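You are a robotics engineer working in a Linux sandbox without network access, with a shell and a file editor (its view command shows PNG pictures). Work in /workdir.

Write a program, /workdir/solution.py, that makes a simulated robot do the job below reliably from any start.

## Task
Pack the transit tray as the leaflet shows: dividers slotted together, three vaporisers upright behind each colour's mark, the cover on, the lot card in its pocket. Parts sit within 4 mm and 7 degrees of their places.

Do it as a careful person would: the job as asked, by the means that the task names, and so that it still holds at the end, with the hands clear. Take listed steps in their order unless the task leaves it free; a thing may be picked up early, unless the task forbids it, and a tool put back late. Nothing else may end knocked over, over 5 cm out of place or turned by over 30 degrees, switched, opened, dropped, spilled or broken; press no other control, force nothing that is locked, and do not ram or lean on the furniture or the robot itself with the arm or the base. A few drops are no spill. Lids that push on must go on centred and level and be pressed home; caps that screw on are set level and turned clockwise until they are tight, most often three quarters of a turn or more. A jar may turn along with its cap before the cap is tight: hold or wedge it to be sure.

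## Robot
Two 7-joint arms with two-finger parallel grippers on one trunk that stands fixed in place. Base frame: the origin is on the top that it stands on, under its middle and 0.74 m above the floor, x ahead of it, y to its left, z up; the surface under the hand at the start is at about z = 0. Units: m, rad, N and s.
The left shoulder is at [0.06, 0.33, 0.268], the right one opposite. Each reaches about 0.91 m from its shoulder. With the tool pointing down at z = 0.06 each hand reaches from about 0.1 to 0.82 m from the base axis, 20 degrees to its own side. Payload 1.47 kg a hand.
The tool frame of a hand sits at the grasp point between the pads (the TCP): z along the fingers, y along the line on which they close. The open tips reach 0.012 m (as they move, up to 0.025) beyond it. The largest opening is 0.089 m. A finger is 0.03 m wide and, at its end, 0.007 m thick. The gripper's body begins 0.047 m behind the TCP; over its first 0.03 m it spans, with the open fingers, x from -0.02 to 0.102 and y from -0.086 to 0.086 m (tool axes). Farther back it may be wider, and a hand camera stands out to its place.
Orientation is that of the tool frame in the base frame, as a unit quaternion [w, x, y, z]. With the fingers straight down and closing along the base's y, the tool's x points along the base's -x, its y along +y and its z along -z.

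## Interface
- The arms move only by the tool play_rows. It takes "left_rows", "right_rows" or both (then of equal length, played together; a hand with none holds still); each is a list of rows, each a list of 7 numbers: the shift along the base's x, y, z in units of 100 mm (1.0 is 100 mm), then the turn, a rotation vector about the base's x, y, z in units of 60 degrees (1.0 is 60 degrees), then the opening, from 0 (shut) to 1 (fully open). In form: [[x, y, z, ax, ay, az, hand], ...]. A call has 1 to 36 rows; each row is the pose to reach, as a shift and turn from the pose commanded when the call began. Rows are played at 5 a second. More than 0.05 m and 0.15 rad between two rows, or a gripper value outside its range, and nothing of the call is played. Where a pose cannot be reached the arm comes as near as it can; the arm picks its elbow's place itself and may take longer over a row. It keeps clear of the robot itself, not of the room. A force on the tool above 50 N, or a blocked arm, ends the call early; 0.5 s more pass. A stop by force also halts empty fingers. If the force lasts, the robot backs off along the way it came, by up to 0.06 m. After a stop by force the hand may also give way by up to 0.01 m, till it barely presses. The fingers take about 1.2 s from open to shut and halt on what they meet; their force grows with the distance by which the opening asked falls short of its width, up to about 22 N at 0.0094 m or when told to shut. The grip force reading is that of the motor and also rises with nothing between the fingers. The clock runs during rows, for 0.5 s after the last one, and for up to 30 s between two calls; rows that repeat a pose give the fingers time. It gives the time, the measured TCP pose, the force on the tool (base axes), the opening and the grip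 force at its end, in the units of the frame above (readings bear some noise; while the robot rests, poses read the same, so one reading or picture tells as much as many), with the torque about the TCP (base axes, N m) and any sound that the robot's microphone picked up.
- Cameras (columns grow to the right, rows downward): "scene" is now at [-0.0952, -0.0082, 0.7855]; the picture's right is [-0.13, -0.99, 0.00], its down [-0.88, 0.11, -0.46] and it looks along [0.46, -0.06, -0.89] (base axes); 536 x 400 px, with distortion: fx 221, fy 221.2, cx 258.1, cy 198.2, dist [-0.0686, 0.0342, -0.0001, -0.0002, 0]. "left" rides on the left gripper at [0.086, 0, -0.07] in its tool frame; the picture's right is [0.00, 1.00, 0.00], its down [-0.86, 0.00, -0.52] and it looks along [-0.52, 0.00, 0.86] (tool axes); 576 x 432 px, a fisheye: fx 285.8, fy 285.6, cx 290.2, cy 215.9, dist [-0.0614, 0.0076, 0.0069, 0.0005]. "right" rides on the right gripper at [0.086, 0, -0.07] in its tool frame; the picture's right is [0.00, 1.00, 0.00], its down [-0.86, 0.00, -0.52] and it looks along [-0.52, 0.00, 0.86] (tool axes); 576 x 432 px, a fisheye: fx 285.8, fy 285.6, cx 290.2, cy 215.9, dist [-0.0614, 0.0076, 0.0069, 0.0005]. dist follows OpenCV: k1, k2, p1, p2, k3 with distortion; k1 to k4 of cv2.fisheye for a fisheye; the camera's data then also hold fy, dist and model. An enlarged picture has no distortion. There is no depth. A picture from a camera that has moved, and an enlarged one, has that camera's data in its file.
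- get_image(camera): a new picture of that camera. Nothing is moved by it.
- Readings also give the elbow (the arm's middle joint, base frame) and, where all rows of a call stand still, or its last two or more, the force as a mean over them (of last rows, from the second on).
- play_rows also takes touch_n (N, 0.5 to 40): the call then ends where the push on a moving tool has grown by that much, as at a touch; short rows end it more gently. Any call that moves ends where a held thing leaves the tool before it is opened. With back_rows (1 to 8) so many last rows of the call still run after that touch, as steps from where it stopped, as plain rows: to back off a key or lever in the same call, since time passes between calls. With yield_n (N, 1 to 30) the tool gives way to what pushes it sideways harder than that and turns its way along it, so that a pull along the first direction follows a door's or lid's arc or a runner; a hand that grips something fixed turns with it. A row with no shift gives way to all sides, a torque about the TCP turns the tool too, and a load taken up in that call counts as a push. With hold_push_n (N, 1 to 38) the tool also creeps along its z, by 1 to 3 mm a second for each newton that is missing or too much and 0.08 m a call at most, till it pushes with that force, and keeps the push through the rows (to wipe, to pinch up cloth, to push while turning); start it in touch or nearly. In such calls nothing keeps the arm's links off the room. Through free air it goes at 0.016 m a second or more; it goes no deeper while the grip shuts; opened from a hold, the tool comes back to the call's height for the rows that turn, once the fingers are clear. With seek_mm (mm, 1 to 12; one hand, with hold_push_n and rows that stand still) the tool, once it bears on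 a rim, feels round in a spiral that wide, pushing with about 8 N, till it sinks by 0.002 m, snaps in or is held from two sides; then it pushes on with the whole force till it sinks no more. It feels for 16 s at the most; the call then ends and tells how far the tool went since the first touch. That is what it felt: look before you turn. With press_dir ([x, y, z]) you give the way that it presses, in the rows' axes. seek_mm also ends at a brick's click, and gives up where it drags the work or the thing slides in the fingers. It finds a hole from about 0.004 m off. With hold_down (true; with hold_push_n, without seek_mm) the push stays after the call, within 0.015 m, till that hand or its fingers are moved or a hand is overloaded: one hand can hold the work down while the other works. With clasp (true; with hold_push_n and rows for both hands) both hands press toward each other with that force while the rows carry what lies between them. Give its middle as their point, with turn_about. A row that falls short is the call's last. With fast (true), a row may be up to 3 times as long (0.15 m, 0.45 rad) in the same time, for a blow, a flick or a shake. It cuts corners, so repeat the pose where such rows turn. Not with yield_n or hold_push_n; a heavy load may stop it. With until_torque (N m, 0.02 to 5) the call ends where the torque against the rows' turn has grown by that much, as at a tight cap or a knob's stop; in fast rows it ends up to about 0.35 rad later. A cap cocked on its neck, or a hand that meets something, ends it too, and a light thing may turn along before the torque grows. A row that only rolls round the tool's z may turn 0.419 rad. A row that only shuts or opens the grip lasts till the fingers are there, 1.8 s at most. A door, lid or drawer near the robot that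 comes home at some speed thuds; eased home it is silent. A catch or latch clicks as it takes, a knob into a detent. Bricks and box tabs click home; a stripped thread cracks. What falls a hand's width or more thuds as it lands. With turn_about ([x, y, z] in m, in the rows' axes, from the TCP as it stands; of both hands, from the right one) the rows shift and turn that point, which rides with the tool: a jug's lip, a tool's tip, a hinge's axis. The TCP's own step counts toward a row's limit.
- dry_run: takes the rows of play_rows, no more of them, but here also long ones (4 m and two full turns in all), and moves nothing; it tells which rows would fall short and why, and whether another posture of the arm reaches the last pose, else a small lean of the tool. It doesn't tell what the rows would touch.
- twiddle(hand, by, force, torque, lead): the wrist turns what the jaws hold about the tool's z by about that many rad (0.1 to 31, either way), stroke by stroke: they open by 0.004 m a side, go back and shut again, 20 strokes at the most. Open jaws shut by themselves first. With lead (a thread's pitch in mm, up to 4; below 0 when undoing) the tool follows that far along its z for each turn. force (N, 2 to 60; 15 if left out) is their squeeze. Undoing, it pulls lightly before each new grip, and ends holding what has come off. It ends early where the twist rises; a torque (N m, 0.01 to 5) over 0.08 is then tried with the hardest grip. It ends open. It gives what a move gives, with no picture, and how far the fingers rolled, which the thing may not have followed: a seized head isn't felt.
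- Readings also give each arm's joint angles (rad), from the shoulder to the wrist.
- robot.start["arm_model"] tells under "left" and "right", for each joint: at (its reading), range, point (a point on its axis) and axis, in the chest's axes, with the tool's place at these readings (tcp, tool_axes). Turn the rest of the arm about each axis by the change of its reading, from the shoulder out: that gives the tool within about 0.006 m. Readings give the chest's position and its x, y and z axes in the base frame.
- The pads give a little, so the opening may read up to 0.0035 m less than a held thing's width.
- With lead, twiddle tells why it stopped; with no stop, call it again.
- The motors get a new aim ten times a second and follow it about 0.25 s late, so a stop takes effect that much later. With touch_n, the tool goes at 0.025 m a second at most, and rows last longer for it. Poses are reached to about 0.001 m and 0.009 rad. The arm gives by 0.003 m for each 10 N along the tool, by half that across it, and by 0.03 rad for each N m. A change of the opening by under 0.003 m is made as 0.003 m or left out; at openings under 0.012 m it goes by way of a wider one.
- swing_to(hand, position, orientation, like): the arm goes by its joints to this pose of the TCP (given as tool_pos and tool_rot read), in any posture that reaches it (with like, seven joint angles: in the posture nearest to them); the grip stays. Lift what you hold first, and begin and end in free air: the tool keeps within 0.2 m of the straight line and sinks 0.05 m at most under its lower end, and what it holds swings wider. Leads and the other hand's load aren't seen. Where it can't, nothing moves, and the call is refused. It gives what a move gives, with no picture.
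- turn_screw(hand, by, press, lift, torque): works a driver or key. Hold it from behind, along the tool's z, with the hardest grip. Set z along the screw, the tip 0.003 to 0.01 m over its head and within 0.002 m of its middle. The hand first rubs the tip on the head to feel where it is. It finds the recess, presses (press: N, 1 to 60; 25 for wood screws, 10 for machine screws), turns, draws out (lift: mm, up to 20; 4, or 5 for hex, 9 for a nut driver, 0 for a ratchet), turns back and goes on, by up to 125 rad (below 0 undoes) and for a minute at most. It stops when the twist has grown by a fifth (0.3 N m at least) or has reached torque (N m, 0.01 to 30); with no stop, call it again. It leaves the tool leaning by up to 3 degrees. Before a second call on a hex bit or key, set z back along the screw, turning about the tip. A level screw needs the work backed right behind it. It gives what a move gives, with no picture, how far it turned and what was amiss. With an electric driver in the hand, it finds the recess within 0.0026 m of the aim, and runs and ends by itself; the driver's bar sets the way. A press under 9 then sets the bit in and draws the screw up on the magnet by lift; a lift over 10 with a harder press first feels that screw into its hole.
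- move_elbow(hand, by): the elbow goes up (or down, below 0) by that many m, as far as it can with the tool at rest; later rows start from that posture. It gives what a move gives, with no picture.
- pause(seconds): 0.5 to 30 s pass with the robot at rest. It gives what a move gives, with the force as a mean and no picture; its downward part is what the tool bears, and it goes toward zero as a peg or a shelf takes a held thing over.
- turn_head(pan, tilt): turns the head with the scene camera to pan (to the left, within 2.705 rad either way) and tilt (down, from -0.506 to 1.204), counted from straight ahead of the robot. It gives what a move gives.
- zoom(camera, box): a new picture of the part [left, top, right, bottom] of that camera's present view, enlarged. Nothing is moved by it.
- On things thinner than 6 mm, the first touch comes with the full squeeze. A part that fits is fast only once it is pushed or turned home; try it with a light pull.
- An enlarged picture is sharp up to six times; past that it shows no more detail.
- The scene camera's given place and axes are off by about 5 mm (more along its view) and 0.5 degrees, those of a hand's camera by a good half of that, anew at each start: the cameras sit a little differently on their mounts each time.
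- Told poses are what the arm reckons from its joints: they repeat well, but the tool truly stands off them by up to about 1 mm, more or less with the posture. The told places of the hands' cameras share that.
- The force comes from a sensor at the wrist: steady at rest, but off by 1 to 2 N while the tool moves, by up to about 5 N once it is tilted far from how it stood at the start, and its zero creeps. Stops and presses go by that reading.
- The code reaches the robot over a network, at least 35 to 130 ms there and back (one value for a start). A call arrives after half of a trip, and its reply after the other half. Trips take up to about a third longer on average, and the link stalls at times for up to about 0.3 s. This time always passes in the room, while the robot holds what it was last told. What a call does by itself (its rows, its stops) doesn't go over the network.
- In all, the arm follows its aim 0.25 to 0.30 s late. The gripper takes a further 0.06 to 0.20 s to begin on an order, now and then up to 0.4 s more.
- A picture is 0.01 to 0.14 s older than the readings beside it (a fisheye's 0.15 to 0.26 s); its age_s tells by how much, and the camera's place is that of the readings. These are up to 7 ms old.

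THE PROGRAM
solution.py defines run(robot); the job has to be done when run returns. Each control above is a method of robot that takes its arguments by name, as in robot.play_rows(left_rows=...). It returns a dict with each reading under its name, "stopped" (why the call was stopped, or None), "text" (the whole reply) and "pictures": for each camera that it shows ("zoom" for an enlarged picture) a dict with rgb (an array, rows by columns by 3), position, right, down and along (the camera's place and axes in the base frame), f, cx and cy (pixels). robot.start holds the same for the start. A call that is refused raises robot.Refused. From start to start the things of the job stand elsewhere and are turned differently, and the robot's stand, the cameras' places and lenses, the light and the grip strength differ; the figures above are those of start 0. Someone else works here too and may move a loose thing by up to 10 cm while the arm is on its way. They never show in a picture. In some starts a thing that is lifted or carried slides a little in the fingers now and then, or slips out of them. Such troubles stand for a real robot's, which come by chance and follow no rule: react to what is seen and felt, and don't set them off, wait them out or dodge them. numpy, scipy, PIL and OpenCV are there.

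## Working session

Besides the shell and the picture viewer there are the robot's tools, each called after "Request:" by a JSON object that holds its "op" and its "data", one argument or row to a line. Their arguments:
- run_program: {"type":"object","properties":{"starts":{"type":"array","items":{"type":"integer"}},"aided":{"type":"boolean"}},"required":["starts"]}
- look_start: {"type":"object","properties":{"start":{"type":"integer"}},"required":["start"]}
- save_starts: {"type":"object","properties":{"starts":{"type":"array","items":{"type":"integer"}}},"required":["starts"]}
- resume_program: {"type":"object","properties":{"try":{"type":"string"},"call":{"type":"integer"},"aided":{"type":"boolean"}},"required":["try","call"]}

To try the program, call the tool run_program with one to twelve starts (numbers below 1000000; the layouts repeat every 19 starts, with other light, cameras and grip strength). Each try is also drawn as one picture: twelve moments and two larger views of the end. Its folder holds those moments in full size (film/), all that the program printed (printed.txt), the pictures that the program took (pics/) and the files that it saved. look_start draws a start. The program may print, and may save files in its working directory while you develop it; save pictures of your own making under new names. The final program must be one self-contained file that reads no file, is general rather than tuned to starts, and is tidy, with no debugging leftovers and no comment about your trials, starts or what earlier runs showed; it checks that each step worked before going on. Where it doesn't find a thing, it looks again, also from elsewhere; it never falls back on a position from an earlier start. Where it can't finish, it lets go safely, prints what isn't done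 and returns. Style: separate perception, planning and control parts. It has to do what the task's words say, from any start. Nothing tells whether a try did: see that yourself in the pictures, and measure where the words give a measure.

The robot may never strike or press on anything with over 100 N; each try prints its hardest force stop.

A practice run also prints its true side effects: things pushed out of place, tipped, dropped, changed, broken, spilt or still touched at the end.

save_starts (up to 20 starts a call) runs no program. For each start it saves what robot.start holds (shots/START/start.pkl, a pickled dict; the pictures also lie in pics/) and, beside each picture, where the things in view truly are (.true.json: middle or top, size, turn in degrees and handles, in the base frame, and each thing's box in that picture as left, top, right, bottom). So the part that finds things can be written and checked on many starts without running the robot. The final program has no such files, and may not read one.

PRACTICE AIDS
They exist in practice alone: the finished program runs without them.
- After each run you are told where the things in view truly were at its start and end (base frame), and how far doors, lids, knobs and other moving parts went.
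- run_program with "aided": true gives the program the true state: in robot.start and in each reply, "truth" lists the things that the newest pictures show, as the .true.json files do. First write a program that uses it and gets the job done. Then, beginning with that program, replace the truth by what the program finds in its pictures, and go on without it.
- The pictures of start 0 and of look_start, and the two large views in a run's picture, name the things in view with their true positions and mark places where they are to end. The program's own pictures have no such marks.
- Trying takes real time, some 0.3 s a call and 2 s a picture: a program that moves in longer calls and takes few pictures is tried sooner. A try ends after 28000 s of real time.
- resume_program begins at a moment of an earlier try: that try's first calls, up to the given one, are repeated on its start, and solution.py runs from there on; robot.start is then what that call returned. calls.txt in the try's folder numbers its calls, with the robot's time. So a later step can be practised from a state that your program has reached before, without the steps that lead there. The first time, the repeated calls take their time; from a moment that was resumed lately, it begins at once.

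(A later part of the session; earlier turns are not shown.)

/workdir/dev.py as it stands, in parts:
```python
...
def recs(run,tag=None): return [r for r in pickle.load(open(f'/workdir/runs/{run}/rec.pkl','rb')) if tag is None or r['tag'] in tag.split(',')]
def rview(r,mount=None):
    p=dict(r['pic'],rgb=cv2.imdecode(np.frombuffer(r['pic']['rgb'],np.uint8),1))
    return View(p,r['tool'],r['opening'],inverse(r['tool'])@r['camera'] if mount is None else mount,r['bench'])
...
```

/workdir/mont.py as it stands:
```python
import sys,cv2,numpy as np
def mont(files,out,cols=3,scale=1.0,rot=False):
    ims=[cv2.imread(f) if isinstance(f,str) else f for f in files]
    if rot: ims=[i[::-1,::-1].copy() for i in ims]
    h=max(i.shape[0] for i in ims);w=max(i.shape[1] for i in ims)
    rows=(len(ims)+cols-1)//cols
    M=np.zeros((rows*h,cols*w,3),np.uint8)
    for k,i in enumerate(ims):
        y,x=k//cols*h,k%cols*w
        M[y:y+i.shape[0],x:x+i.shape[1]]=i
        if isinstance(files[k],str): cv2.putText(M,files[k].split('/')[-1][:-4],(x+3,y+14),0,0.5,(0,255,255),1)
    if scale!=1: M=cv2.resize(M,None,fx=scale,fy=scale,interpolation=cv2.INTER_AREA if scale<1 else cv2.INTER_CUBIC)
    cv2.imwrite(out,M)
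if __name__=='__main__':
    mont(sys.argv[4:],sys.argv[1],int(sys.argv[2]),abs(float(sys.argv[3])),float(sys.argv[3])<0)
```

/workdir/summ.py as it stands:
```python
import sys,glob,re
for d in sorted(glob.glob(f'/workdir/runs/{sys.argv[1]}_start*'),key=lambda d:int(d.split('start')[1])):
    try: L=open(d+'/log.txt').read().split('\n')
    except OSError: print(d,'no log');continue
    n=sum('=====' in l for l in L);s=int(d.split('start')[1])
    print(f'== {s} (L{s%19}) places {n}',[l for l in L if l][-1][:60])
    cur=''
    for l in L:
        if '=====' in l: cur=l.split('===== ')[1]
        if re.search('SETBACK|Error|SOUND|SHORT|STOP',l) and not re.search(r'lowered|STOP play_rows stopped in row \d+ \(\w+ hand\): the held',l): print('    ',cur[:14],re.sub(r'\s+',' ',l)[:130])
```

Request:
{"op": "run_program", "data": {
  "starts": [60,61,62,63,64,65,67,69,70,72,74,75]
}}

```text
start 60: the program ran to its end; ended at 1163 s after 650 calls; force stops 0; side effects: none; picture: runs/016_start60/film.png
truly, at the start (base frame, m): transit tray middle [0.241, -0.108, 0.019], turned 60.0 degrees; long divider middle [0.377, -0.137, 0.027], turned -80.0 degrees; long divider middle [0.4, -0.133, 0.027], turned -80.0 degrees; short divider middle [0.424, -0.128, 0.027], turned -80.0 degrees; short divider middle [0.447, -0.124, 0.027], turned -80.0 degrees; short divider middle [0.471, -0.12, 0.027], turned -80.0 degrees; lot card middle [0.495, -0.115, 0.03], turned -80.0 degrees; pink vaporiser middle [0.448, 0.269, 0.055], turned -124.0 degrees; pink vaporiser middle [0.367, 0.169, 0.055], turned -72.0 degrees; pink vaporiser middle [0.186, 0.211, 0.055], turned -117.0 degrees; orange vaporiser middle [0.434, 0.184, 0.055], turned -96.0 degrees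; orange vaporiser middle [0.188, 0.12, 0.055], turned -74.0 degrees; orange vaporiser middle [0.22, 0.045, 0.055], turned -74.0 degrees; white vaporiser middle [0.27, 0.161, 0.055], turned -111.0 degrees; white vaporiser middle [0.357, 0.101, 0.055], turned -83.0 degrees; white vaporiser middle [0.407, 0.053, 0.055], turned -99.0 degrees
truly, at the end (base frame, m): transit tray middle [0.246, -0.112, 0.019], turned 60.0 degrees; long divider middle [0.23, -0.111, 0.027], turned -121.0 degrees; long divider middle [0.254, -0.125, 0.027], turned -120.0 degrees; short divider middle [0.242, -0.118, 0.027], turned -30.0 degrees; short divider middle [0.264, -0.081, 0.027], turned -31.0 degrees; lot card middle [0.294, -0.03, 0.03], turned 150.0 degrees; pink vaporiser middle [0.185, -0.159, 0.059], turned -121.0 degrees; pink vaporiser middle [0.211, -0.173, 0.059], turned -120.0 degrees; pink vaporiser middle [0.235, -0.188, 0.059], turned 59.0 degrees; orange vaporiser middle [0.231, -0.135, 0.059], turned -121.0 degrees; orange vaporiser middle [0.257, -0.151, 0.059], turned 60.0 degrees; orange vaporiser middle [0.208, -0.122, 0.059], turned -120.0 degrees; white vaporiser middle [0.254, -0.099, 0.059], turned -120.0 degrees; white vaporiser middle [0.278, -0.113, 0.059], turned -120.0 degrees; white vaporiser middle [0.23, -0.084, 0.059], turned -120.0 degrees; teal vaporiser middle [0.3, -0.078, 0.059], turned -121.0 degrees
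orange vaporiser: the left arm was held up: stopped in row 5 (left hand): the held thing left the tool; the commanded pose is now the measured one
teal vaporiser: the left arm was held up: stopped in row 5 (left hand): the held thing left the tool; the commanded pose is now the measured one

start 61: the program ran to its end; ended at 1000 s after 573 calls; force stops 0; side effects: none; picture: runs/016_start61/film.png
truly, at the start (base frame, m): transit tray middle [0.229, -0.043, 0.019], turned -93.0 degrees; long divider middle [0.327, -0.05, 0.027], turned -89.0 degrees; long divider middle [0.351, -0.049, 0.027], turned -89.0 degrees; short divider middle [0.375, -0.049, 0.027], turned -89.0 degrees; short divider middle [0.399, -0.049, 0.027], turned -89.0 degrees; short divider middle [0.423, -0.048, 0.027], turned -89.0 degrees; lot card middle [0.447, -0.048, 0.03], turned -89.0 degrees; pink vaporiser middle [0.388, 0.277, 0.055], turned 102.0 degrees; pink vaporiser middle [0.302, 0.22, 0.055], turned -90.0 degrees; pink vaporiser middle [0.118, 0.246, 0.055], turned -96.0 degrees; orange vaporiser middle [0.427, 0.09, 0.055], turned -121.0 degrees; orange vaporiser middle [0.095, 0.094, 0.055], turned -99.0 degrees; orange vaporiser middle [0.095, 0.15, 0.055], turned -96.0 degrees; white vaporiser middle [0.203, 0.226, 0.055], turned -95.0 degrees; white vaporiser middle [0.21, 0.125, 0.055], turned -85.0 degrees; white vaporiser middle [0.357, 0.115, 0.055], turned -60.0 degrees
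truly, at the end (base frame, m): transit tray middle [0.231, -0.045, 0.019], turned -93.0 degrees; long divider middle [0.245, -0.039, 0.027], turned -93.0 degrees; long divider middle [0.217, -0.037, 0.027], turned -93.0 degrees; short divider middle [0.232, -0.038, 0.027], turned -3.0 degrees; short divider middle [0.234, 0.004, 0.027], turned -3.0 degrees; short divider middle [0.229, -0.081, 0.027], turned -3.0 degrees; lot card middle [0.226, -0.141, 0.03], turned -3.0 degrees; pink vaporiser middle [0.264, 0.022, 0.059], turned 87.0 degrees; pink vaporiser middle [0.235, 0.027, 0.059], turned -93.0 degrees; pink vaporiser middle [0.206, 0.026, 0.059], turned -93.0 degrees; orange vaporiser middle [0.233, -0.017, 0.059], turned -94.0 degrees; orange vaporiser middle [0.261, -0.02, 0.059], turned -93.0 degrees; orange vaporiser middle [0.204, -0.016, 0.059], turned -94.0 degrees; white vaporiser middle [0.203, -0.059, 0.059], turned -93.0 degrees; white vaporiser middle [0.258, -0.062, 0.059], turned -93.0 degrees; white vaporiser middle [0.231, -0.06, 0.059], turned -93.0 degrees

start 62: the program ran to its end; ended at 987 s after 571 calls; force stops 0; side effects: none; picture: runs/016_start62/film.png
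truly, at the start (base frame, m): transit tray middle [0.235, -0.058, 0.019], turned -76.0 degrees; long divider middle [0.372, -0.04, 0.027], turned -116.0 degrees; long divider middle [0.394, -0.05, 0.027], turned -116.0 degrees; short divider middle [0.415, -0.061, 0.027], turned -116.0 degrees; short divider middle [0.437, -0.071, 0.027], turned -116.0 degrees; short divider middle [0.459, -0.082, 0.027], turned -116.0 degrees; lot card middle [0.48, -0.093, 0.03], turned -116.0 degrees; pink vaporiser middle [0.321, 0.291, 0.055], turned -110.0 degrees; pink vaporiser middle [0.366, 0.154, 0.055], turned -75.0 degrees; pink vaporiser middle [0.105, 0.12, 0.055], turned -92.0 degrees; orange vaporiser middle [0.443, 0.181, 0.055], turned -94.0 degrees; orange vaporiser middle [0.218, 0.092, 0.055], turned -82.0 degrees; orange vaporiser middle [0.152, 0.1, 0.055], turned -85.0 degrees; white vaporiser middle [0.308, 0.176, 0.055], turned -92.0 degrees; white vaporiser middle [0.366, 0.084, 0.055], turned -96.0 degrees; white vaporiser middle [0.473, 0.081, 0.055], turned -112.0 degrees
truly, at the end (base frame, m): transit tray middle [0.233, -0.06, 0.019], turned -76.0 degrees; long divider middle [0.245, -0.049, 0.027], turned -76.0 degrees; long divider middle [0.217, -0.056, 0.027], turned -76.0 degrees; short divider middle [0.231, -0.053, 0.027], turned -166.0 degrees; short divider middle [0.221, -0.012, 0.027], turned -166.0 degrees; short divider middle [0.242, -0.094, 0.027], turned -166.0 degrees; lot card middle [0.255, -0.154, 0.03], turned 14.0 degrees; pink vaporiser middle [0.243, 0.015, 0.059], turned -76.0 degrees; pink vaporiser middle [0.215, 0.01, 0.059], turned -76.0 degrees; pink vaporiser middle [0.188, 0.003, 0.059], turned -76.0 degrees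; orange vaporiser middle [0.199, -0.04, 0.059], turned -76.0 degrees; orange vaporiser middle [0.254, -0.026, 0.059], turned -76.0 degrees; orange vaporiser middle [0.225, -0.033, 0.059], turned -77.0 degrees; white vaporiser middle [0.264, -0.068, 0.059], turned -76.0 degrees; white vaporiser middle [0.236, -0.075, 0.059], turned -76.0 degrees; white vaporiser middle [0.208, -0.081, 0.059], turned -76.0 degrees

start 63: the program ran to its end; ended at 998 s after 554 calls; force stops 0; side effects: none; picture: runs/016_start63/film.png
truly, at the start (base frame, m): transit tray middle [0.26, -0.264, 0.019], turned -92.0 degrees; long divider middle [0.356, -0.257, 0.027], turned -97.0 degrees; long divider middle [0.38, -0.26, 0.027], turned -97.0 degrees; short divider middle [0.404, -0.263, 0.027], turned -97.0 degrees; short divider middle [0.428, -0.266, 0.027], turned -97.0 degrees; short divider middle [0.452, -0.269, 0.027], turned -97.0 degrees; lot card middle [0.475, -0.272, 0.03], turned -97.0 degrees; pink vaporiser middle [0.491, 0.031, 0.055], turned -105.0 degrees; pink vaporiser middle [0.351, -0.048, 0.055], turned -92.0 degrees; pink vaporiser middle [0.158, -0.102, 0.055], turned -68.0 degrees; orange vaporiser middle [0.419, -0.016, 0.055], turned -122.0 degrees; orange vaporiser middle [0.167, -0.158, 0.055], turned -88.0 degrees; orange vaporiser middle [0.222, -0.031, 0.055], turned -86.0 degrees; white vaporiser middle [0.216, -0.12, 0.055], turned -94.0 degrees; white vaporiser middle [0.436, -0.171, 0.055], turned -80.0 degrees; white vaporiser middle [0.425, -0.082, 0.055], turned -75.0 degrees
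truly, at the end (base frame, m): transit tray middle [0.26, -0.266, 0.019], turned -92.0 degrees; long divider middle [0.275, -0.26, 0.027], turned -92.0 degrees; long divider middle [0.246, -0.259, 0.027], turned -92.0 degrees; short divider middle [0.261, -0.26, 0.027], turned -2.0 degrees; short divider middle [0.262, -0.217, 0.027], turned -2.0 degrees; short divider middle [0.26, -0.302, 0.027], turned 179.0 degrees; lot card middle [0.257, -0.362, 0.03], turned -2.0 degrees; pink vaporiser middle [0.236, -0.194, 0.059], turned -92.0 degrees; pink vaporiser middle [0.293, -0.196, 0.059], turned -92.0 degrees; pink vaporiser middle [0.264, -0.195, 0.059], turned -92.0 degrees; orange vaporiser middle [0.291, -0.239, 0.059], turned -92.0 degrees; orange vaporiser middle [0.233, -0.237, 0.059], turned -92.0 degrees; orange vaporiser middle [0.263, -0.238, 0.059], turned -92.0 degrees; white vaporiser middle [0.231, -0.28, 0.059], turned -92.0 degrees; white vaporiser middle [0.288, -0.282, 0.059], turned -92.0 degrees; white vaporiser middle [0.26, -0.282, 0.059], turned -92.0 degrees

start 64: the program ran to its end; ended at 1014 s after 562 calls; force stops 0; side effects: none; picture: runs/016_start64/film.png
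truly, at the start (base frame, m): transit tray middle [0.265, -0.048, 0.019], turned -86.0 degrees; long divider middle [0.375, -0.042, 0.027], turned -84.0 degrees; long divider middle [0.399, -0.04, 0.027], turned -84.0 degrees; short divider middle [0.423, -0.037, 0.027], turned -84.0 degrees; short divider middle [0.447, -0.035, 0.027], turned -84.0 degrees; short divider middle [0.471, -0.032, 0.027], turned -84.0 degrees; lot card middle [0.495, -0.03, 0.03], turned -84.0 degrees; pink vaporiser middle [0.477, 0.19, 0.055], turned -62.0 degrees; pink vaporiser middle [0.368, 0.167, 0.055], turned -70.0 degrees; pink vaporiser middle [0.175, 0.149, 0.055], turned -107.0 degrees; orange vaporiser middle [0.481, 0.066, 0.055], turned -115.0 degrees; orange vaporiser middle [0.248, 0.106, 0.055], turned -117.0 degrees; orange vaporiser middle [0.121, 0.145, 0.055], turned -107.0 degrees; white vaporiser middle [0.246, 0.188, 0.055], turned -77.0 degrees; white vaporiser middle [0.357, 0.107, 0.055], turned -95.0 degrees; white vaporiser middle [0.412, 0.095, 0.055], turned -55.0 degrees
truly, at the end (base frame, m): transit tray middle [0.269, -0.049, 0.019], turned -87.0 degrees; long divider middle [0.283, -0.041, 0.027], turned -87.0 degrees; long divider middle [0.255, -0.042, 0.027], turned -87.0 degrees; short divider middle [0.269, -0.042, 0.027], turned 3.0 degrees; short divider middle [0.267, 0.001, 0.027], turned 3.0 degrees; short divider middle [0.271, -0.084, 0.027], turned 3.0 degrees; lot card middle [0.273, -0.145, 0.03], turned 3.0 degrees; pink vaporiser middle [0.295, 0.023, 0.059], turned -87.0 degrees; pink vaporiser middle [0.266, 0.023, 0.059], turned -88.0 degrees; pink vaporiser middle [0.238, 0.02, 0.059], turned -87.0 degrees; orange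 vaporiser middle [0.297, -0.019, 0.059], turned -87.0 degrees; orange vaporiser middle [0.269, -0.02, 0.059], turned -87.0 degrees; orange vaporiser middle [0.24, -0.022, 0.059], turned -87.0 degrees; white vaporiser middle [0.243, -0.064, 0.059], turned -87.0 degrees; white vaporiser middle [0.299, -0.062, 0.059], turned -87.0 degrees; white vaporiser middle [0.271, -0.063, 0.059], turned -87.0 degrees

start 65: the program ran to its end; ended at 982 s after 562 calls; force stops 0; side effects: none; picture: runs/016_start65/film.png
truly, at the start (base frame, m): transit tray middle [0.248, -0.065, 0.019], turned -74.0 degrees; long divider middle [0.372, -0.033, 0.027], turned -88.0 degrees; long divider middle [0.396, -0.032, 0.027], turned -88.0 degrees; short divider middle [0.42, -0.032, 0.027], turned -88.0 degrees; short divider middle [0.444, -0.031, 0.027], turned -88.0 degrees; short divider middle [0.468, -0.03, 0.027], turned -88.0 degrees; lot card middle [0.492, -0.03, 0.03], turned -88.0 degrees; pink vaporiser middle [0.427, 0.258, 0.055], turned -91.0 degrees; pink vaporiser middle [0.365, 0.177, 0.055], turned -77.0 degrees; pink vaporiser middle [0.178, 0.102, 0.055], turned -123.0 degrees; orange vaporiser middle [0.472, 0.175, 0.055], turned -82.0 degrees; orange vaporiser middle [0.257, 0.087, 0.055], turned -106.0 degrees; orange vaporiser middle [0.25, 0.154, 0.055], turned -86.0 degrees; white vaporiser middle [0.313, 0.179, 0.055], turned -94.0 degrees; white vaporiser middle [0.354, 0.093, 0.055], turned -105.0 degrees; white vaporiser middle [0.433, 0.088, 0.055], turned -79.0 degrees
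truly, at the end (base frame, m): transit tray middle [0.249, -0.066, 0.019], turned -75.0 degrees; long divider middle [0.261, -0.056, 0.027], turned -75.0 degrees; long divider middle [0.234, -0.063, 0.027], turned -75.0 degrees; short divider middle [0.248, -0.059, 0.027], turned 15.0 degrees; short divider middle [0.236, -0.018, 0.027], turned 15.0 degrees; short divider middle [0.259, -0.101, 0.027], turned -165.0 degrees; lot card middle [0.275, -0.159, 0.03], turned 15.0 degrees; pink vaporiser middle [0.204, -0.005, 0.059], turned -75.0 degrees; pink vaporiser middle [0.232, 0.003, 0.059], turned -75.0 degrees; pink vaporiser middle [0.258, 0.009, 0.059], turned -75.0 degrees; orange vaporiser middle [0.27, -0.032, 0.059], turned -75.0 degrees; orange vaporiser middle [0.215, -0.047, 0.059], turned -75.0 degrees; orange vaporiser middle [0.242, -0.039, 0.059], turned -75.0 degrees; white vaporiser middle [0.226, -0.089, 0.059], turned -75.0 degrees; white vaporiser middle [0.281, -0.073, 0.059], turned -75.0 degrees; white vaporiser middle [0.254, -0.081, 0.059], turned -75.0 degrees

start 67: the program ran to its end; ended at 1021 s after 562 calls; force stops 0; side effects: none; picture: runs/016_start67/film.png
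truly, at the start (base frame, m): transit tray middle [0.275, -0.069, 0.019], turned -79.0 degrees; long divider middle [0.382, -0.07, 0.027], turned -90.0 degrees; long divider middle [0.406, -0.07, 0.027], turned -90.0 degrees; short divider middle [0.43, -0.07, 0.027], turned -90.0 degrees; short divider middle [0.454, -0.07, 0.027], turned -90.0 degrees; short divider middle [0.478, -0.07, 0.027], turned -90.0 degrees; lot card middle [0.502, -0.07, 0.03], turned -90.0 degrees; pink vaporiser middle [0.421, 0.257, 0.055], turned -87.0 degrees; pink vaporiser middle [0.355, 0.168, 0.055], turned -103.0 degrees; pink vaporiser middle [0.144, 0.1, 0.055], turned 170.0 degrees; orange vaporiser middle [0.434, 0.197, 0.055], turned -56.0 degrees; orange vaporiser middle [0.214, 0.08, 0.055], turned -94.0 degrees; orange vaporiser middle [0.213, 0.164, 0.055], turned -76.0 degrees; white vaporiser middle [0.267, 0.176, 0.055], turned -79.0 degrees; white vaporiser middle [0.444, 0.022, 0.055], turned -106.0 degrees; white vaporiser middle [0.407, 0.083, 0.055], turned -77.0 degrees
truly, at the end (base frame, m): transit tray middle [0.278, -0.07, 0.019], turned -80.0 degrees; long divider middle [0.291, -0.06, 0.027], turned -80.0 degrees; long divider middle [0.263, -0.065, 0.027], turned -80.0 degrees; short divider middle [0.277, -0.063, 0.027], turned 10.0 degrees; short divider middle [0.27, -0.021, 0.027], turned 10.0 degrees; short divider middle [0.284, -0.104, 0.027], turned 10.0 degrees; lot card middle [0.295, -0.165, 0.03], turned 10.0 degrees; pink vaporiser middle [0.294, 0.005, 0.059], turned -80.0 degrees; pink vaporiser middle [0.265, 0.0, 0.059], turned -80.0 degrees; pink vaporiser middle [0.238, -0.005, 0.059], turned 100.0 degrees; orange vaporiser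 middle [0.302, -0.038, 0.059], turned -80.0 degrees; orange vaporiser middle [0.273, -0.043, 0.059], turned -80.0 degrees; orange vaporiser middle [0.245, -0.048, 0.059], turned -80.0 degrees; white vaporiser middle [0.309, -0.079, 0.059], turned -80.0 degrees; white vaporiser middle [0.252, -0.089, 0.059], turned -80.0 degrees; white vaporiser middle [0.281, -0.084, 0.059], turned -80.0 degrees

start 69: the program ran to its end; ended at 1085 s after 591 calls; force stops 0; side effects: none; picture: runs/016_start69/film.png
truly, at the start (base frame, m): transit tray middle [0.284, -0.024, 0.019], turned -97.0 degrees; long divider middle [0.382, -0.02, 0.027], turned -90.0 degrees; long divider middle [0.406, -0.02, 0.027], turned -90.0 degrees; short divider middle [0.43, -0.02, 0.027], turned -90.0 degrees; short divider middle [0.454, -0.02, 0.027], turned -90.0 degrees; short divider middle [0.478, -0.02, 0.027], turned -90.0 degrees; lot card middle [0.502, -0.02, 0.03], turned -90.0 degrees; pink vaporiser middle [0.434, 0.32, 0.055], turned -115.0 degrees; pink vaporiser middle [0.348, 0.222, 0.055], turned -86.0 degrees; pink vaporiser middle [0.184, 0.166, 0.055], turned -72.0 degrees; orange vaporiser middle [0.465, 0.088, 0.055], turned -100.0 degrees; orange vaporiser middle [0.18, 0.096, 0.055], turned -111.0 degrees; orange vaporiser middle [0.233, 0.169, 0.055], turned -92.0 degrees; white vaporiser middle [0.221, 0.236, 0.055], turned -86.0 degrees; white vaporiser middle [0.36, 0.162, 0.055], turned -68.0 degrees; white vaporiser middle [0.46, 0.163, 0.055], turned -78.0 degrees
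truly, at the end (base frame, m): transit tray middle [0.287, -0.026, 0.019], turned -97.0 degrees; long divider middle [0.302, -0.021, 0.027], turned -97.0 degrees; long divider middle [0.274, -0.017, 0.027], turned -97.0 degrees; short divider middle [0.288, -0.019, 0.027], turned -7.0 degrees; short divider middle [0.293, 0.023, 0.027], turned -7.0 degrees; short divider middle [0.283, -0.062, 0.027], turned -7.0 degrees; lot card middle [0.274, -0.121, 0.03], turned -7.0 degrees; pink vaporiser middle [0.324, 0.041, 0.059], turned -98.0 degrees; pink vaporiser middle [0.296, 0.044, 0.059], turned -97.0 degrees; pink vaporiser middle [0.268, 0.046, 0.059], turned -98.0 degrees; orange vaporiser middle [0.319, -0.003, 0.059], turned -97.0 degrees; orange vaporiser middle [0.291, 0.0, 0.059], turned -98.0 degrees; orange vaporiser middle [0.263, 0.004, 0.059], turned -97.0 degrees; white vaporiser middle [0.258, -0.038, 0.059], turned -98.0 degrees; white vaporiser middle [0.286, -0.041, 0.059], turned -98.0 degrees; white vaporiser middle [0.314, -0.044, 0.059], turned -97.0 degrees
white vaporiser: it can't be found

start 70: the program ran to its end; ended at 1120 s after 608 calls; force stops 0; side effects: none; picture: runs/016_start70/film.png
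truly, at the start (base frame, m): transit tray middle [0.238, -0.25, 0.019], turned -87.0 degrees; long divider middle [0.372, -0.277, 0.027], turned -79.0 degrees; long divider middle [0.396, -0.272, 0.027], turned -79.0 degrees; short divider middle [0.419, -0.268, 0.027], turned -79.0 degrees; short divider middle [0.443, -0.263, 0.027], turned -79.0 degrees; short divider middle [0.466, -0.259, 0.027], turned -79.0 degrees; lot card middle [0.49, -0.254, 0.03], turned -79.0 degrees; pink vaporiser middle [0.512, 0.019, 0.055], turned -124.0 degrees; pink vaporiser middle [0.358, -0.025, 0.055], turned -80.0 degrees; pink vaporiser middle [0.253, 0.028, 0.055], turned -108.0 degrees; orange vaporiser middle [0.459, -0.027, 0.055], turned -104.0 degrees; orange vaporiser middle [0.227, -0.108, 0.055], turned -94.0 degrees; orange vaporiser middle [0.144, -0.049, 0.055], turned -107.0 degrees; white vaporiser middle [0.312, -0.019, 0.055], turned -91.0 degrees; white vaporiser middle [0.354, -0.143, 0.055], turned -59.0 degrees; white vaporiser middle [0.43, -0.141, 0.055], turned -80.0 degrees
truly, at the end (base frame, m): transit tray middle [0.24, -0.251, 0.019], turned -87.0 degrees; long divider middle [0.254, -0.243, 0.027], turned -87.0 degrees; long divider middle [0.226, -0.244, 0.027], turned -87.0 degrees; short divider middle [0.24, -0.244, 0.027], turned 3.0 degrees; short divider middle [0.238, -0.201, 0.027], turned 3.0 degrees; short divider middle [0.242, -0.286, 0.027], turned 3.0 degrees; lot card middle [0.246, -0.347, 0.03], turned 3.0 degrees; pink vaporiser middle [0.264, -0.178, 0.059], turned -87.0 degrees; pink vaporiser middle [0.208, -0.182, 0.059], turned -87.0 degrees; pink vaporiser middle [0.236, -0.18, 0.059], turned -87.0 degrees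; orange vaporiser middle [0.267, -0.22, 0.059], turned -87.0 degrees; orange vaporiser middle [0.238, -0.222, 0.059], turned -87.0 degrees; orange vaporiser middle [0.21, -0.223, 0.059], turned -87.0 degrees; white vaporiser middle [0.212, -0.266, 0.059], turned -87.0 degrees; white vaporiser middle [0.27, -0.262, 0.059], turned -87.0 degrees; white vaporiser middle [0.241, -0.266, 0.059], turned -86.0 degrees
cover: the fingers missed it

start 72: the program ran to its end; ended at 1008 s after 557 calls; force stops 0; side effects: none; picture: runs/016_start72/film.png
truly, at the start (base frame, m): transit tray middle [0.243, -0.296, 0.019], turned -106.0 degrees; long divider middle [0.369, -0.246, 0.027], turned -75.0 degrees; long divider middle [0.393, -0.24, 0.027], turned -75.0 degrees; short divider middle [0.416, -0.234, 0.027], turned -75.0 degrees; short divider middle [0.439, -0.227, 0.027], turned -75.0 degrees; short divider middle [0.462, -0.221, 0.027], turned -75.0 degrees; lot card middle [0.485, -0.215, 0.03], turned -75.0 degrees; pink vaporiser middle [0.452, 0.043, 0.055], turned -131.0 degrees; pink vaporiser middle [0.376, -0.036, 0.055], turned -84.0 degrees; pink vaporiser middle [0.138, 0.024, 0.055], turned -127.0 degrees; orange vaporiser middle [0.479, -0.084, 0.055], turned -66.0 degrees; orange vaporiser middle [0.216, -0.117, 0.055], turned -77.0 degrees; orange vaporiser middle [0.226, -0.026, 0.055], turned -88.0 degrees; white vaporiser middle [0.281, -0.042, 0.055], turned -100.0 degrees; white vaporiser middle [0.362, -0.11, 0.055], turned -69.0 degrees; white vaporiser middle [0.414, -0.115, 0.055], turned -83.0 degrees
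truly, at the end (base frame, m): transit tray middle [0.246, -0.298, 0.019], turned -106.0 degrees; long divider middle [0.262, -0.295, 0.027], turned -106.0 degrees; long divider middle [0.235, -0.287, 0.027], turned -106.0 degrees; short divider middle [0.248, -0.291, 0.027], turned -16.0 degrees; short divider middle [0.26, -0.25, 0.027], turned -16.0 degrees; short divider middle [0.236, -0.332, 0.027], turned -16.0 degrees; lot card middle [0.219, -0.391, 0.03], turned -16.0 degrees; pink vaporiser middle [0.293, -0.237, 0.059], turned -106.0 degrees; pink vaporiser middle [0.266, -0.231, 0.059], turned -106.0 degrees; pink vaporiser middle [0.238, -0.221, 0.059], turned -107.0 degrees; orange vaporiser middle [0.28, -0.278, 0.059], turned -106.0 degrees; orange vaporiser middle [0.255, -0.272, 0.059], turned -106.0 degrees; orange vaporiser middle [0.226, -0.262, 0.059], turned -107.0 degrees; white vaporiser middle [0.216, -0.304, 0.059], turned -106.0 degrees; white vaporiser middle [0.243, -0.312, 0.059], turned -106.0 degrees; white vaporiser middle [0.27, -0.321, 0.059], turned -106.0 degrees

start 74: the program ran to its end; ended at 990 s after 550 calls; force stops 0; side effects: none; picture: runs/016_start74/film.png
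truly, at the start (base frame, m): transit tray middle [0.279, -0.306, 0.019], turned -98.0 degrees; long divider middle [0.382, -0.27, 0.027], turned -90.0 degrees; long divider middle [0.406, -0.27, 0.027], turned -90.0 degrees; short divider middle [0.43, -0.27, 0.027], turned -90.0 degrees; short divider middle [0.454, -0.27, 0.027], turned -90.0 degrees; short divider middle [0.478, -0.27, 0.027], turned -90.0 degrees; lot card middle [0.502, -0.27, 0.03], turned -90.0 degrees; pink vaporiser middle [0.497, -0.059, 0.055], turned -106.0 degrees; pink vaporiser middle [0.353, -0.047, 0.055], turned -77.0 degrees; pink vaporiser middle [0.124, 0.045, 0.055], turned -100.0 degrees; orange vaporiser middle [0.411, -0.025, 0.055], turned -119.0 degrees; orange vaporiser middle [0.104, -0.232, 0.055], turned -73.0 degrees; orange vaporiser middle [0.241, -0.072, 0.055], turned 175.0 degrees; white vaporiser middle [0.246, -0.151, 0.055], turned -52.0 degrees; white vaporiser middle [0.463, -0.171, 0.055], turned -87.0 degrees; white vaporiser middle [0.351, -0.11, 0.055], turned -105.0 degrees
truly, at the end (base frame, m): transit tray middle [0.28, -0.306, 0.019], turned -98.0 degrees; long divider middle [0.295, -0.301, 0.027], turned -98.0 degrees; long divider middle [0.267, -0.297, 0.027], turned -98.0 degrees; short divider middle [0.281, -0.299, 0.027], turned -8.0 degrees; short divider middle [0.287, -0.257, 0.027], turned -8.0 degrees; short divider middle [0.276, -0.342, 0.027], turned 172.0 degrees; lot card middle [0.267, -0.402, 0.03], turned -8.0 degrees; pink vaporiser middle [0.318, -0.24, 0.059], turned -97.0 degrees; pink vaporiser middle [0.29, -0.236, 0.059], turned -97.0 degrees; pink vaporiser middle [0.26, -0.232, 0.059], turned -97.0 degrees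; orange vaporiser middle [0.284, -0.278, 0.059], turned -98.0 degrees; orange vaporiser middle [0.255, -0.274, 0.059], turned -97.0 degrees; orange vaporiser middle [0.313, -0.282, 0.059], turned 82.0 degrees; white vaporiser middle [0.307, -0.325, 0.059], turned -97.0 degrees; white vaporiser middle [0.278, -0.321, 0.059], turned -97.0 degrees; white vaporiser middle [0.25, -0.316, 0.059], turned -97.0 degrees

start 75: the program ran to its end; ended at 1064 s after 617 calls; force stops 0; side effects: none; picture: runs/016_start75/film.png
truly, at the start (base frame, m): transit tray middle [0.283, -0.096, 0.019], turned -87.0 degrees; long divider middle [0.379, -0.071, 0.027], turned -97.0 degrees; long divider middle [0.403, -0.073, 0.027], turned -97.0 degrees; short divider middle [0.427, -0.076, 0.027], turned -97.0 degrees; short divider middle [0.45, -0.079, 0.027], turned -97.0 degrees; short divider middle [0.474, -0.082, 0.027], turned -97.0 degrees; lot card middle [0.498, -0.085, 0.03], turned -97.0 degrees; pink vaporiser middle [0.439, 0.226, 0.055], turned -100.0 degrees; pink vaporiser middle [0.368, 0.155, 0.055], turned -94.0 degrees; pink vaporiser middle [0.091, 0.138, 0.055], turned -53.0 degrees; orange vaporiser middle [0.492, 0.122, 0.055], turned -91.0 degrees; orange vaporiser middle [0.219, 0.084, 0.055], turned -111.0 degrees; orange vaporiser middle [0.22, 0.149, 0.055], turned -90.0 degrees; white vaporiser middle [0.257, 0.202, 0.055], turned -90.0 degrees; white vaporiser middle [0.374, 0.056, 0.055], turned -87.0 degrees; white vaporiser middle [0.454, 0.014, 0.055], turned -102.0 degrees
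truly, at the end (base frame, m): transit tray middle [0.286, -0.098, 0.019], turned -87.0 degrees; long divider middle [0.3, -0.09, 0.027], turned -87.0 degrees; long divider middle [0.271, -0.092, 0.027], turned -87.0 degrees; short divider middle [0.285, -0.091, 0.027], turned 3.0 degrees; short divider middle [0.283, -0.049, 0.027], turned 3.0 degrees; short divider middle [0.287, -0.134, 0.027], turned 3.0 degrees; lot card middle [0.497, -0.084, 0.03], turned -96.0 degrees; pink vaporiser middle [0.311, -0.026, 0.059], turned -87.0 degrees; pink vaporiser middle [0.281, -0.027, 0.059], turned -87.0 degrees; pink vaporiser middle [0.254, -0.03, 0.059], turned -87.0 degrees; orange vaporiser middle [0.256, -0.073, 0.059], turned -87.0 degrees; orange vaporiser middle [0.313, -0.068, 0.059], turned -87.0 degrees; orange vaporiser middle [0.285, -0.071, 0.059], turned -87.0 degrees; white vaporiser middle [0.316, -0.111, 0.059], turned -87.0 degrees; white vaporiser middle [0.287, -0.113, 0.059], turned -87.0 degrees; white vaporiser middle [0.429, 0.044, 0.012], turned -6.0 degrees
orange vaporiser: the left arm was held up: stopped in row 7 (left hand): the held thing left the tool; the commanded pose is now the measured one
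white vaporiser: the left arm was held up: stopped in row 6 (left hand): the held thing left the tool; the commanded pose is now the measured one
white vaporiser: the left arm was held up: stopped in row 5 (left hand): the held thing left the tool; the commanded pose is now the measured one
white vaporiser: it can't be found
white vaporiser: it can't be found
white vaporiser: it can't be found
white vaporiser: it can't be found
not done: white vaporiser
```

```bash
cd /workdir; cp solution.py v/sol_016.py; python3 summ.py 016 | cut -c1-150; grep -h -c "STOP" runs/016_*/log.txt | tr '\n' ' '; grep -h -E "toe STOP|heel STOP" runs/016_*/log.txt | cut -c1-130; grep -h pressed runs/016_*/log.txt | awk '{print $(NF-4),$(NF-3)}' | sort | uniq -c | sort -k3 -n | tail -5; grep survey runs/016_start69/log.txt | cut -c1-330
```

```text
== 60 (L3) places 19 [ 650 1163.2] end; real 1835 s
     orange vaporis [ 344 630.9] SETBACK the left arm was held up: stopped in row 5 (left hand): the held thing left the tool; the commanded pose is n
     teal vaporiser [ 531 961.4] SETBACK the left arm was held up: stopped in row 5 (left hand): the held thing left the tool; the commanded pose is n
== 61 (L4) places 19 [ 573  999.6] end; real 1585 s
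== 62 (L5) places 19 [ 571  987.5] end; real 1661 s
     short divider [ 168 280.9] toe STOP at [-1. -0.2 16.9 0.1 5.9 0.2] F [-0.3 0.2 0.1] T [ 2.2 -3.6 1. ] w 2.4
== 63 (L6) places 19 [ 554  998.4] end; real 1628 s
== 64 (L7) places 19 [ 562 1014.3] end; real 1548 s
== 65 (L8) places 19 [ 562  982.0] end; real 1555 s
== 67 (L10) places 19 [ 562 1020.6] end; real 1668 s
== 69 (L12) places 19 [ 591 1084.9] end; real 1685 s
     white vaporise [ 414 754.1] SETBACK it can't be found
== 70 (L13) places 19 [ 608 1119.5] end; real 1695 s
     cover [ 516 955.7] SETBACK the fingers missed it
== 72 (L15) places 19 [ 557 1008.4] end; real 1591 s
== 74 (L17) places 19 [ 550  989.6] end; real 1554 s
== 75 (L18) places 14 [ 617 1063.6] end; real 1746 s
     orange vaporis [ 342 586.1] SETBACK the left arm was held up: stopped in row 7 (left hand): the held thing left the tool; the commanded pose is n
     white vaporise [ 446 764.7] SOUND ['heard: thud']
     white vaporise [ 446 764.7] SETBACK the left arm was held up: stopped in row 6 (left hand): the held thing left the tool; the commanded pose is n
     white vaporise [ 486 838.0] SETBACK the left arm was held up: stopped in row 5 (left hand): the held thing left the tool; the commanded pose is n
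     white vaporise [ 535 929.1] SETBACK it can't be found
     white vaporise [ 563 961.0] SETBACK it can't be found
     white vaporise [ 590 1012.5] SETBACK it can't be found
     white vaporise [ 617 1063.6] SETBACK it can't be found
13 11 11 10 9 9 9 7 14 13 12 8 [ 168  280.9]   toe STOP at [-1.  -0.2 16.9  0.1  5.9  0.2] F [-0.3  0.2  0.1] T [ 2.2 -3.6  1. ] w 2.4
      2 True 0.5
      1 True 1.4
      1 True 2.0
      3 True 2.1
      1 True 2.2
[  30   39.2] survey 8 tray [282.5 -17.5 -96. ] l(380,-20) l(404,-21) s(428,-22) s(452,-23) s(476,-24) l(500,-25) c(352,-242) p(347,220) p(434,316) p(187,163) o(462,86) o(179,94) o(234,167) w(458,160) w(360,159) t(290,172) t(287,242) t(247,312)
[ 442  788.5] survey 8 tray [287.2 -19.8 -97.5] l(503,-20) c(360,-242) w(222,236) t(291,174) t(288,245) t(245,316)
```

View /workdir/runs/016_start61/film.png

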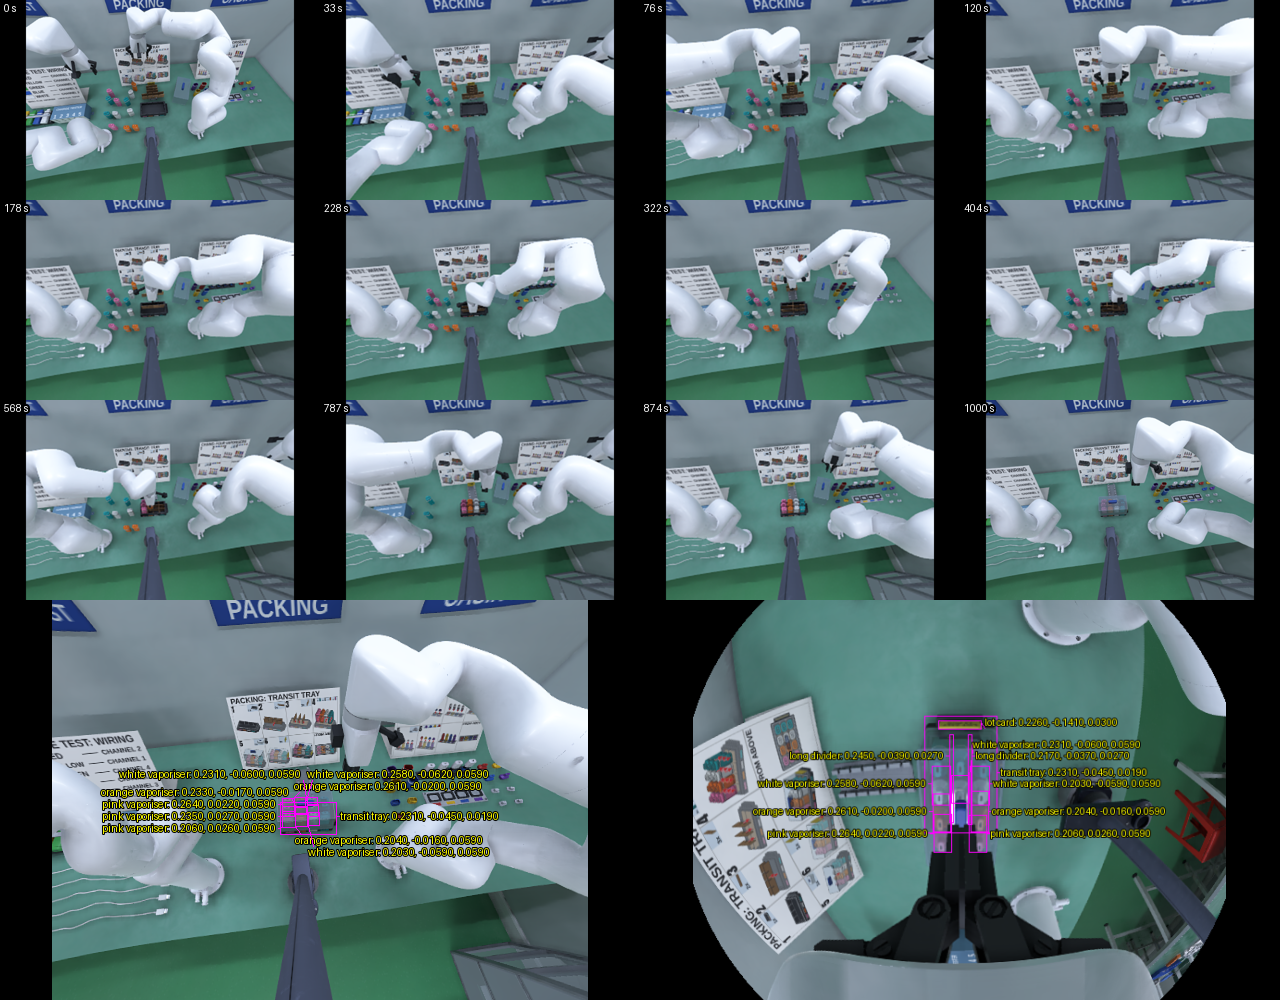

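```bash
cd /workdir && cat > t25.py <<'E'
from dev import *
fs=[]
for i,(run,tag,pick) in enumerate([('016_start61','card',0),('016_start61','examine',-1),('016_start62','examine',4),('016_start62','confirm',-1)]):
    r=recs(run,tag)[pick];v=rview(r);cv2.imwrite(f'v/s{i}.png',v.rgb[:,:,::-1]);fs.append(f'v/s{i}.png')
os.system('python3 mont.py v/m.jpg 4 0.75 '+' '.join(fs))
E
python3 t25.py; python3 -c "
import json;d=json.load(open('/workdir/shots/0/pics/000_scene.true.json'));d=d if isinstance(d,list) else d['things']
for t in d[:8]: print(t)" | cut -c1-220
```

```text
{'name': 'transit tray', 'centre': [0.286, -0.068, 0.019], 'size': [0.207, 0.108, 0.038], 'yaw': -86.0, 'tilt': 0, 'foot_top_z': [0.0, 0.038], 'box': [234, 185, 290, 221]}
{'name': 'long divider', 'centre': [0.379, -0.056, 0.027], 'size': [0.176, 0.003, 0.046], 'yaw': -91.0, 'tilt': 0, 'foot_top_z': [0.004, 0.05], 'box': [234, 176, 278, 186]}
{'name': 'long divider', 'centre': [0.403, -0.057, 0.027], 'size': [0.176, 0.003, 0.046], 'yaw': -91.0, 'tilt': 0, 'foot_top_z': [0.004, 0.05], 'box': [234, 171, 278, 180]}
{'name': 'short divider', 'centre': [0.427, -0.057, 0.027], 'size': [0.091, 0.003, 0.046], 'yaw': -91.0, 'tilt': 0, 'foot_top_z': [0.004, 0.05], 'box': [244, 167, 266, 176]}
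{'name': 'short divider', 'centre': [0.451, -0.057, 0.027], 'size': [0.091, 0.003, 0.046], 'yaw': -91.0, 'tilt': 0, 'foot_top_z': [0.004, 0.05], 'box': [243, 163, 265, 169]}
{'name': 'short divider', 'centre': [0.475, -0.057, 0.027], 'size': [0.091, 0.003, 0.046], 'yaw': -91.0, 'tilt': 0, 'foot_top_z': [0.004, 0.05], 'box': [243, 158, 265, 164]}
{'name': 'lot card', 'centre': [0.499, -0.058, 0.03], 'size': [0.06, 0.002, 0.052], 'yaw': -91.0, 'tilt': 0, 'foot_top_z': [0.004, 0.056], 'box': [246, 152, 260, 159]}
{'name': 'pink vaporiser', 'centre': [0.5, 0.184, 0.055], 'size': [0.038, 0.024, 0.109], 'yaw': -63.0, 'tilt': 0, 'foot_top_z': [0.0, 0.109], 'box': [188, 149, 203, 170]}
```

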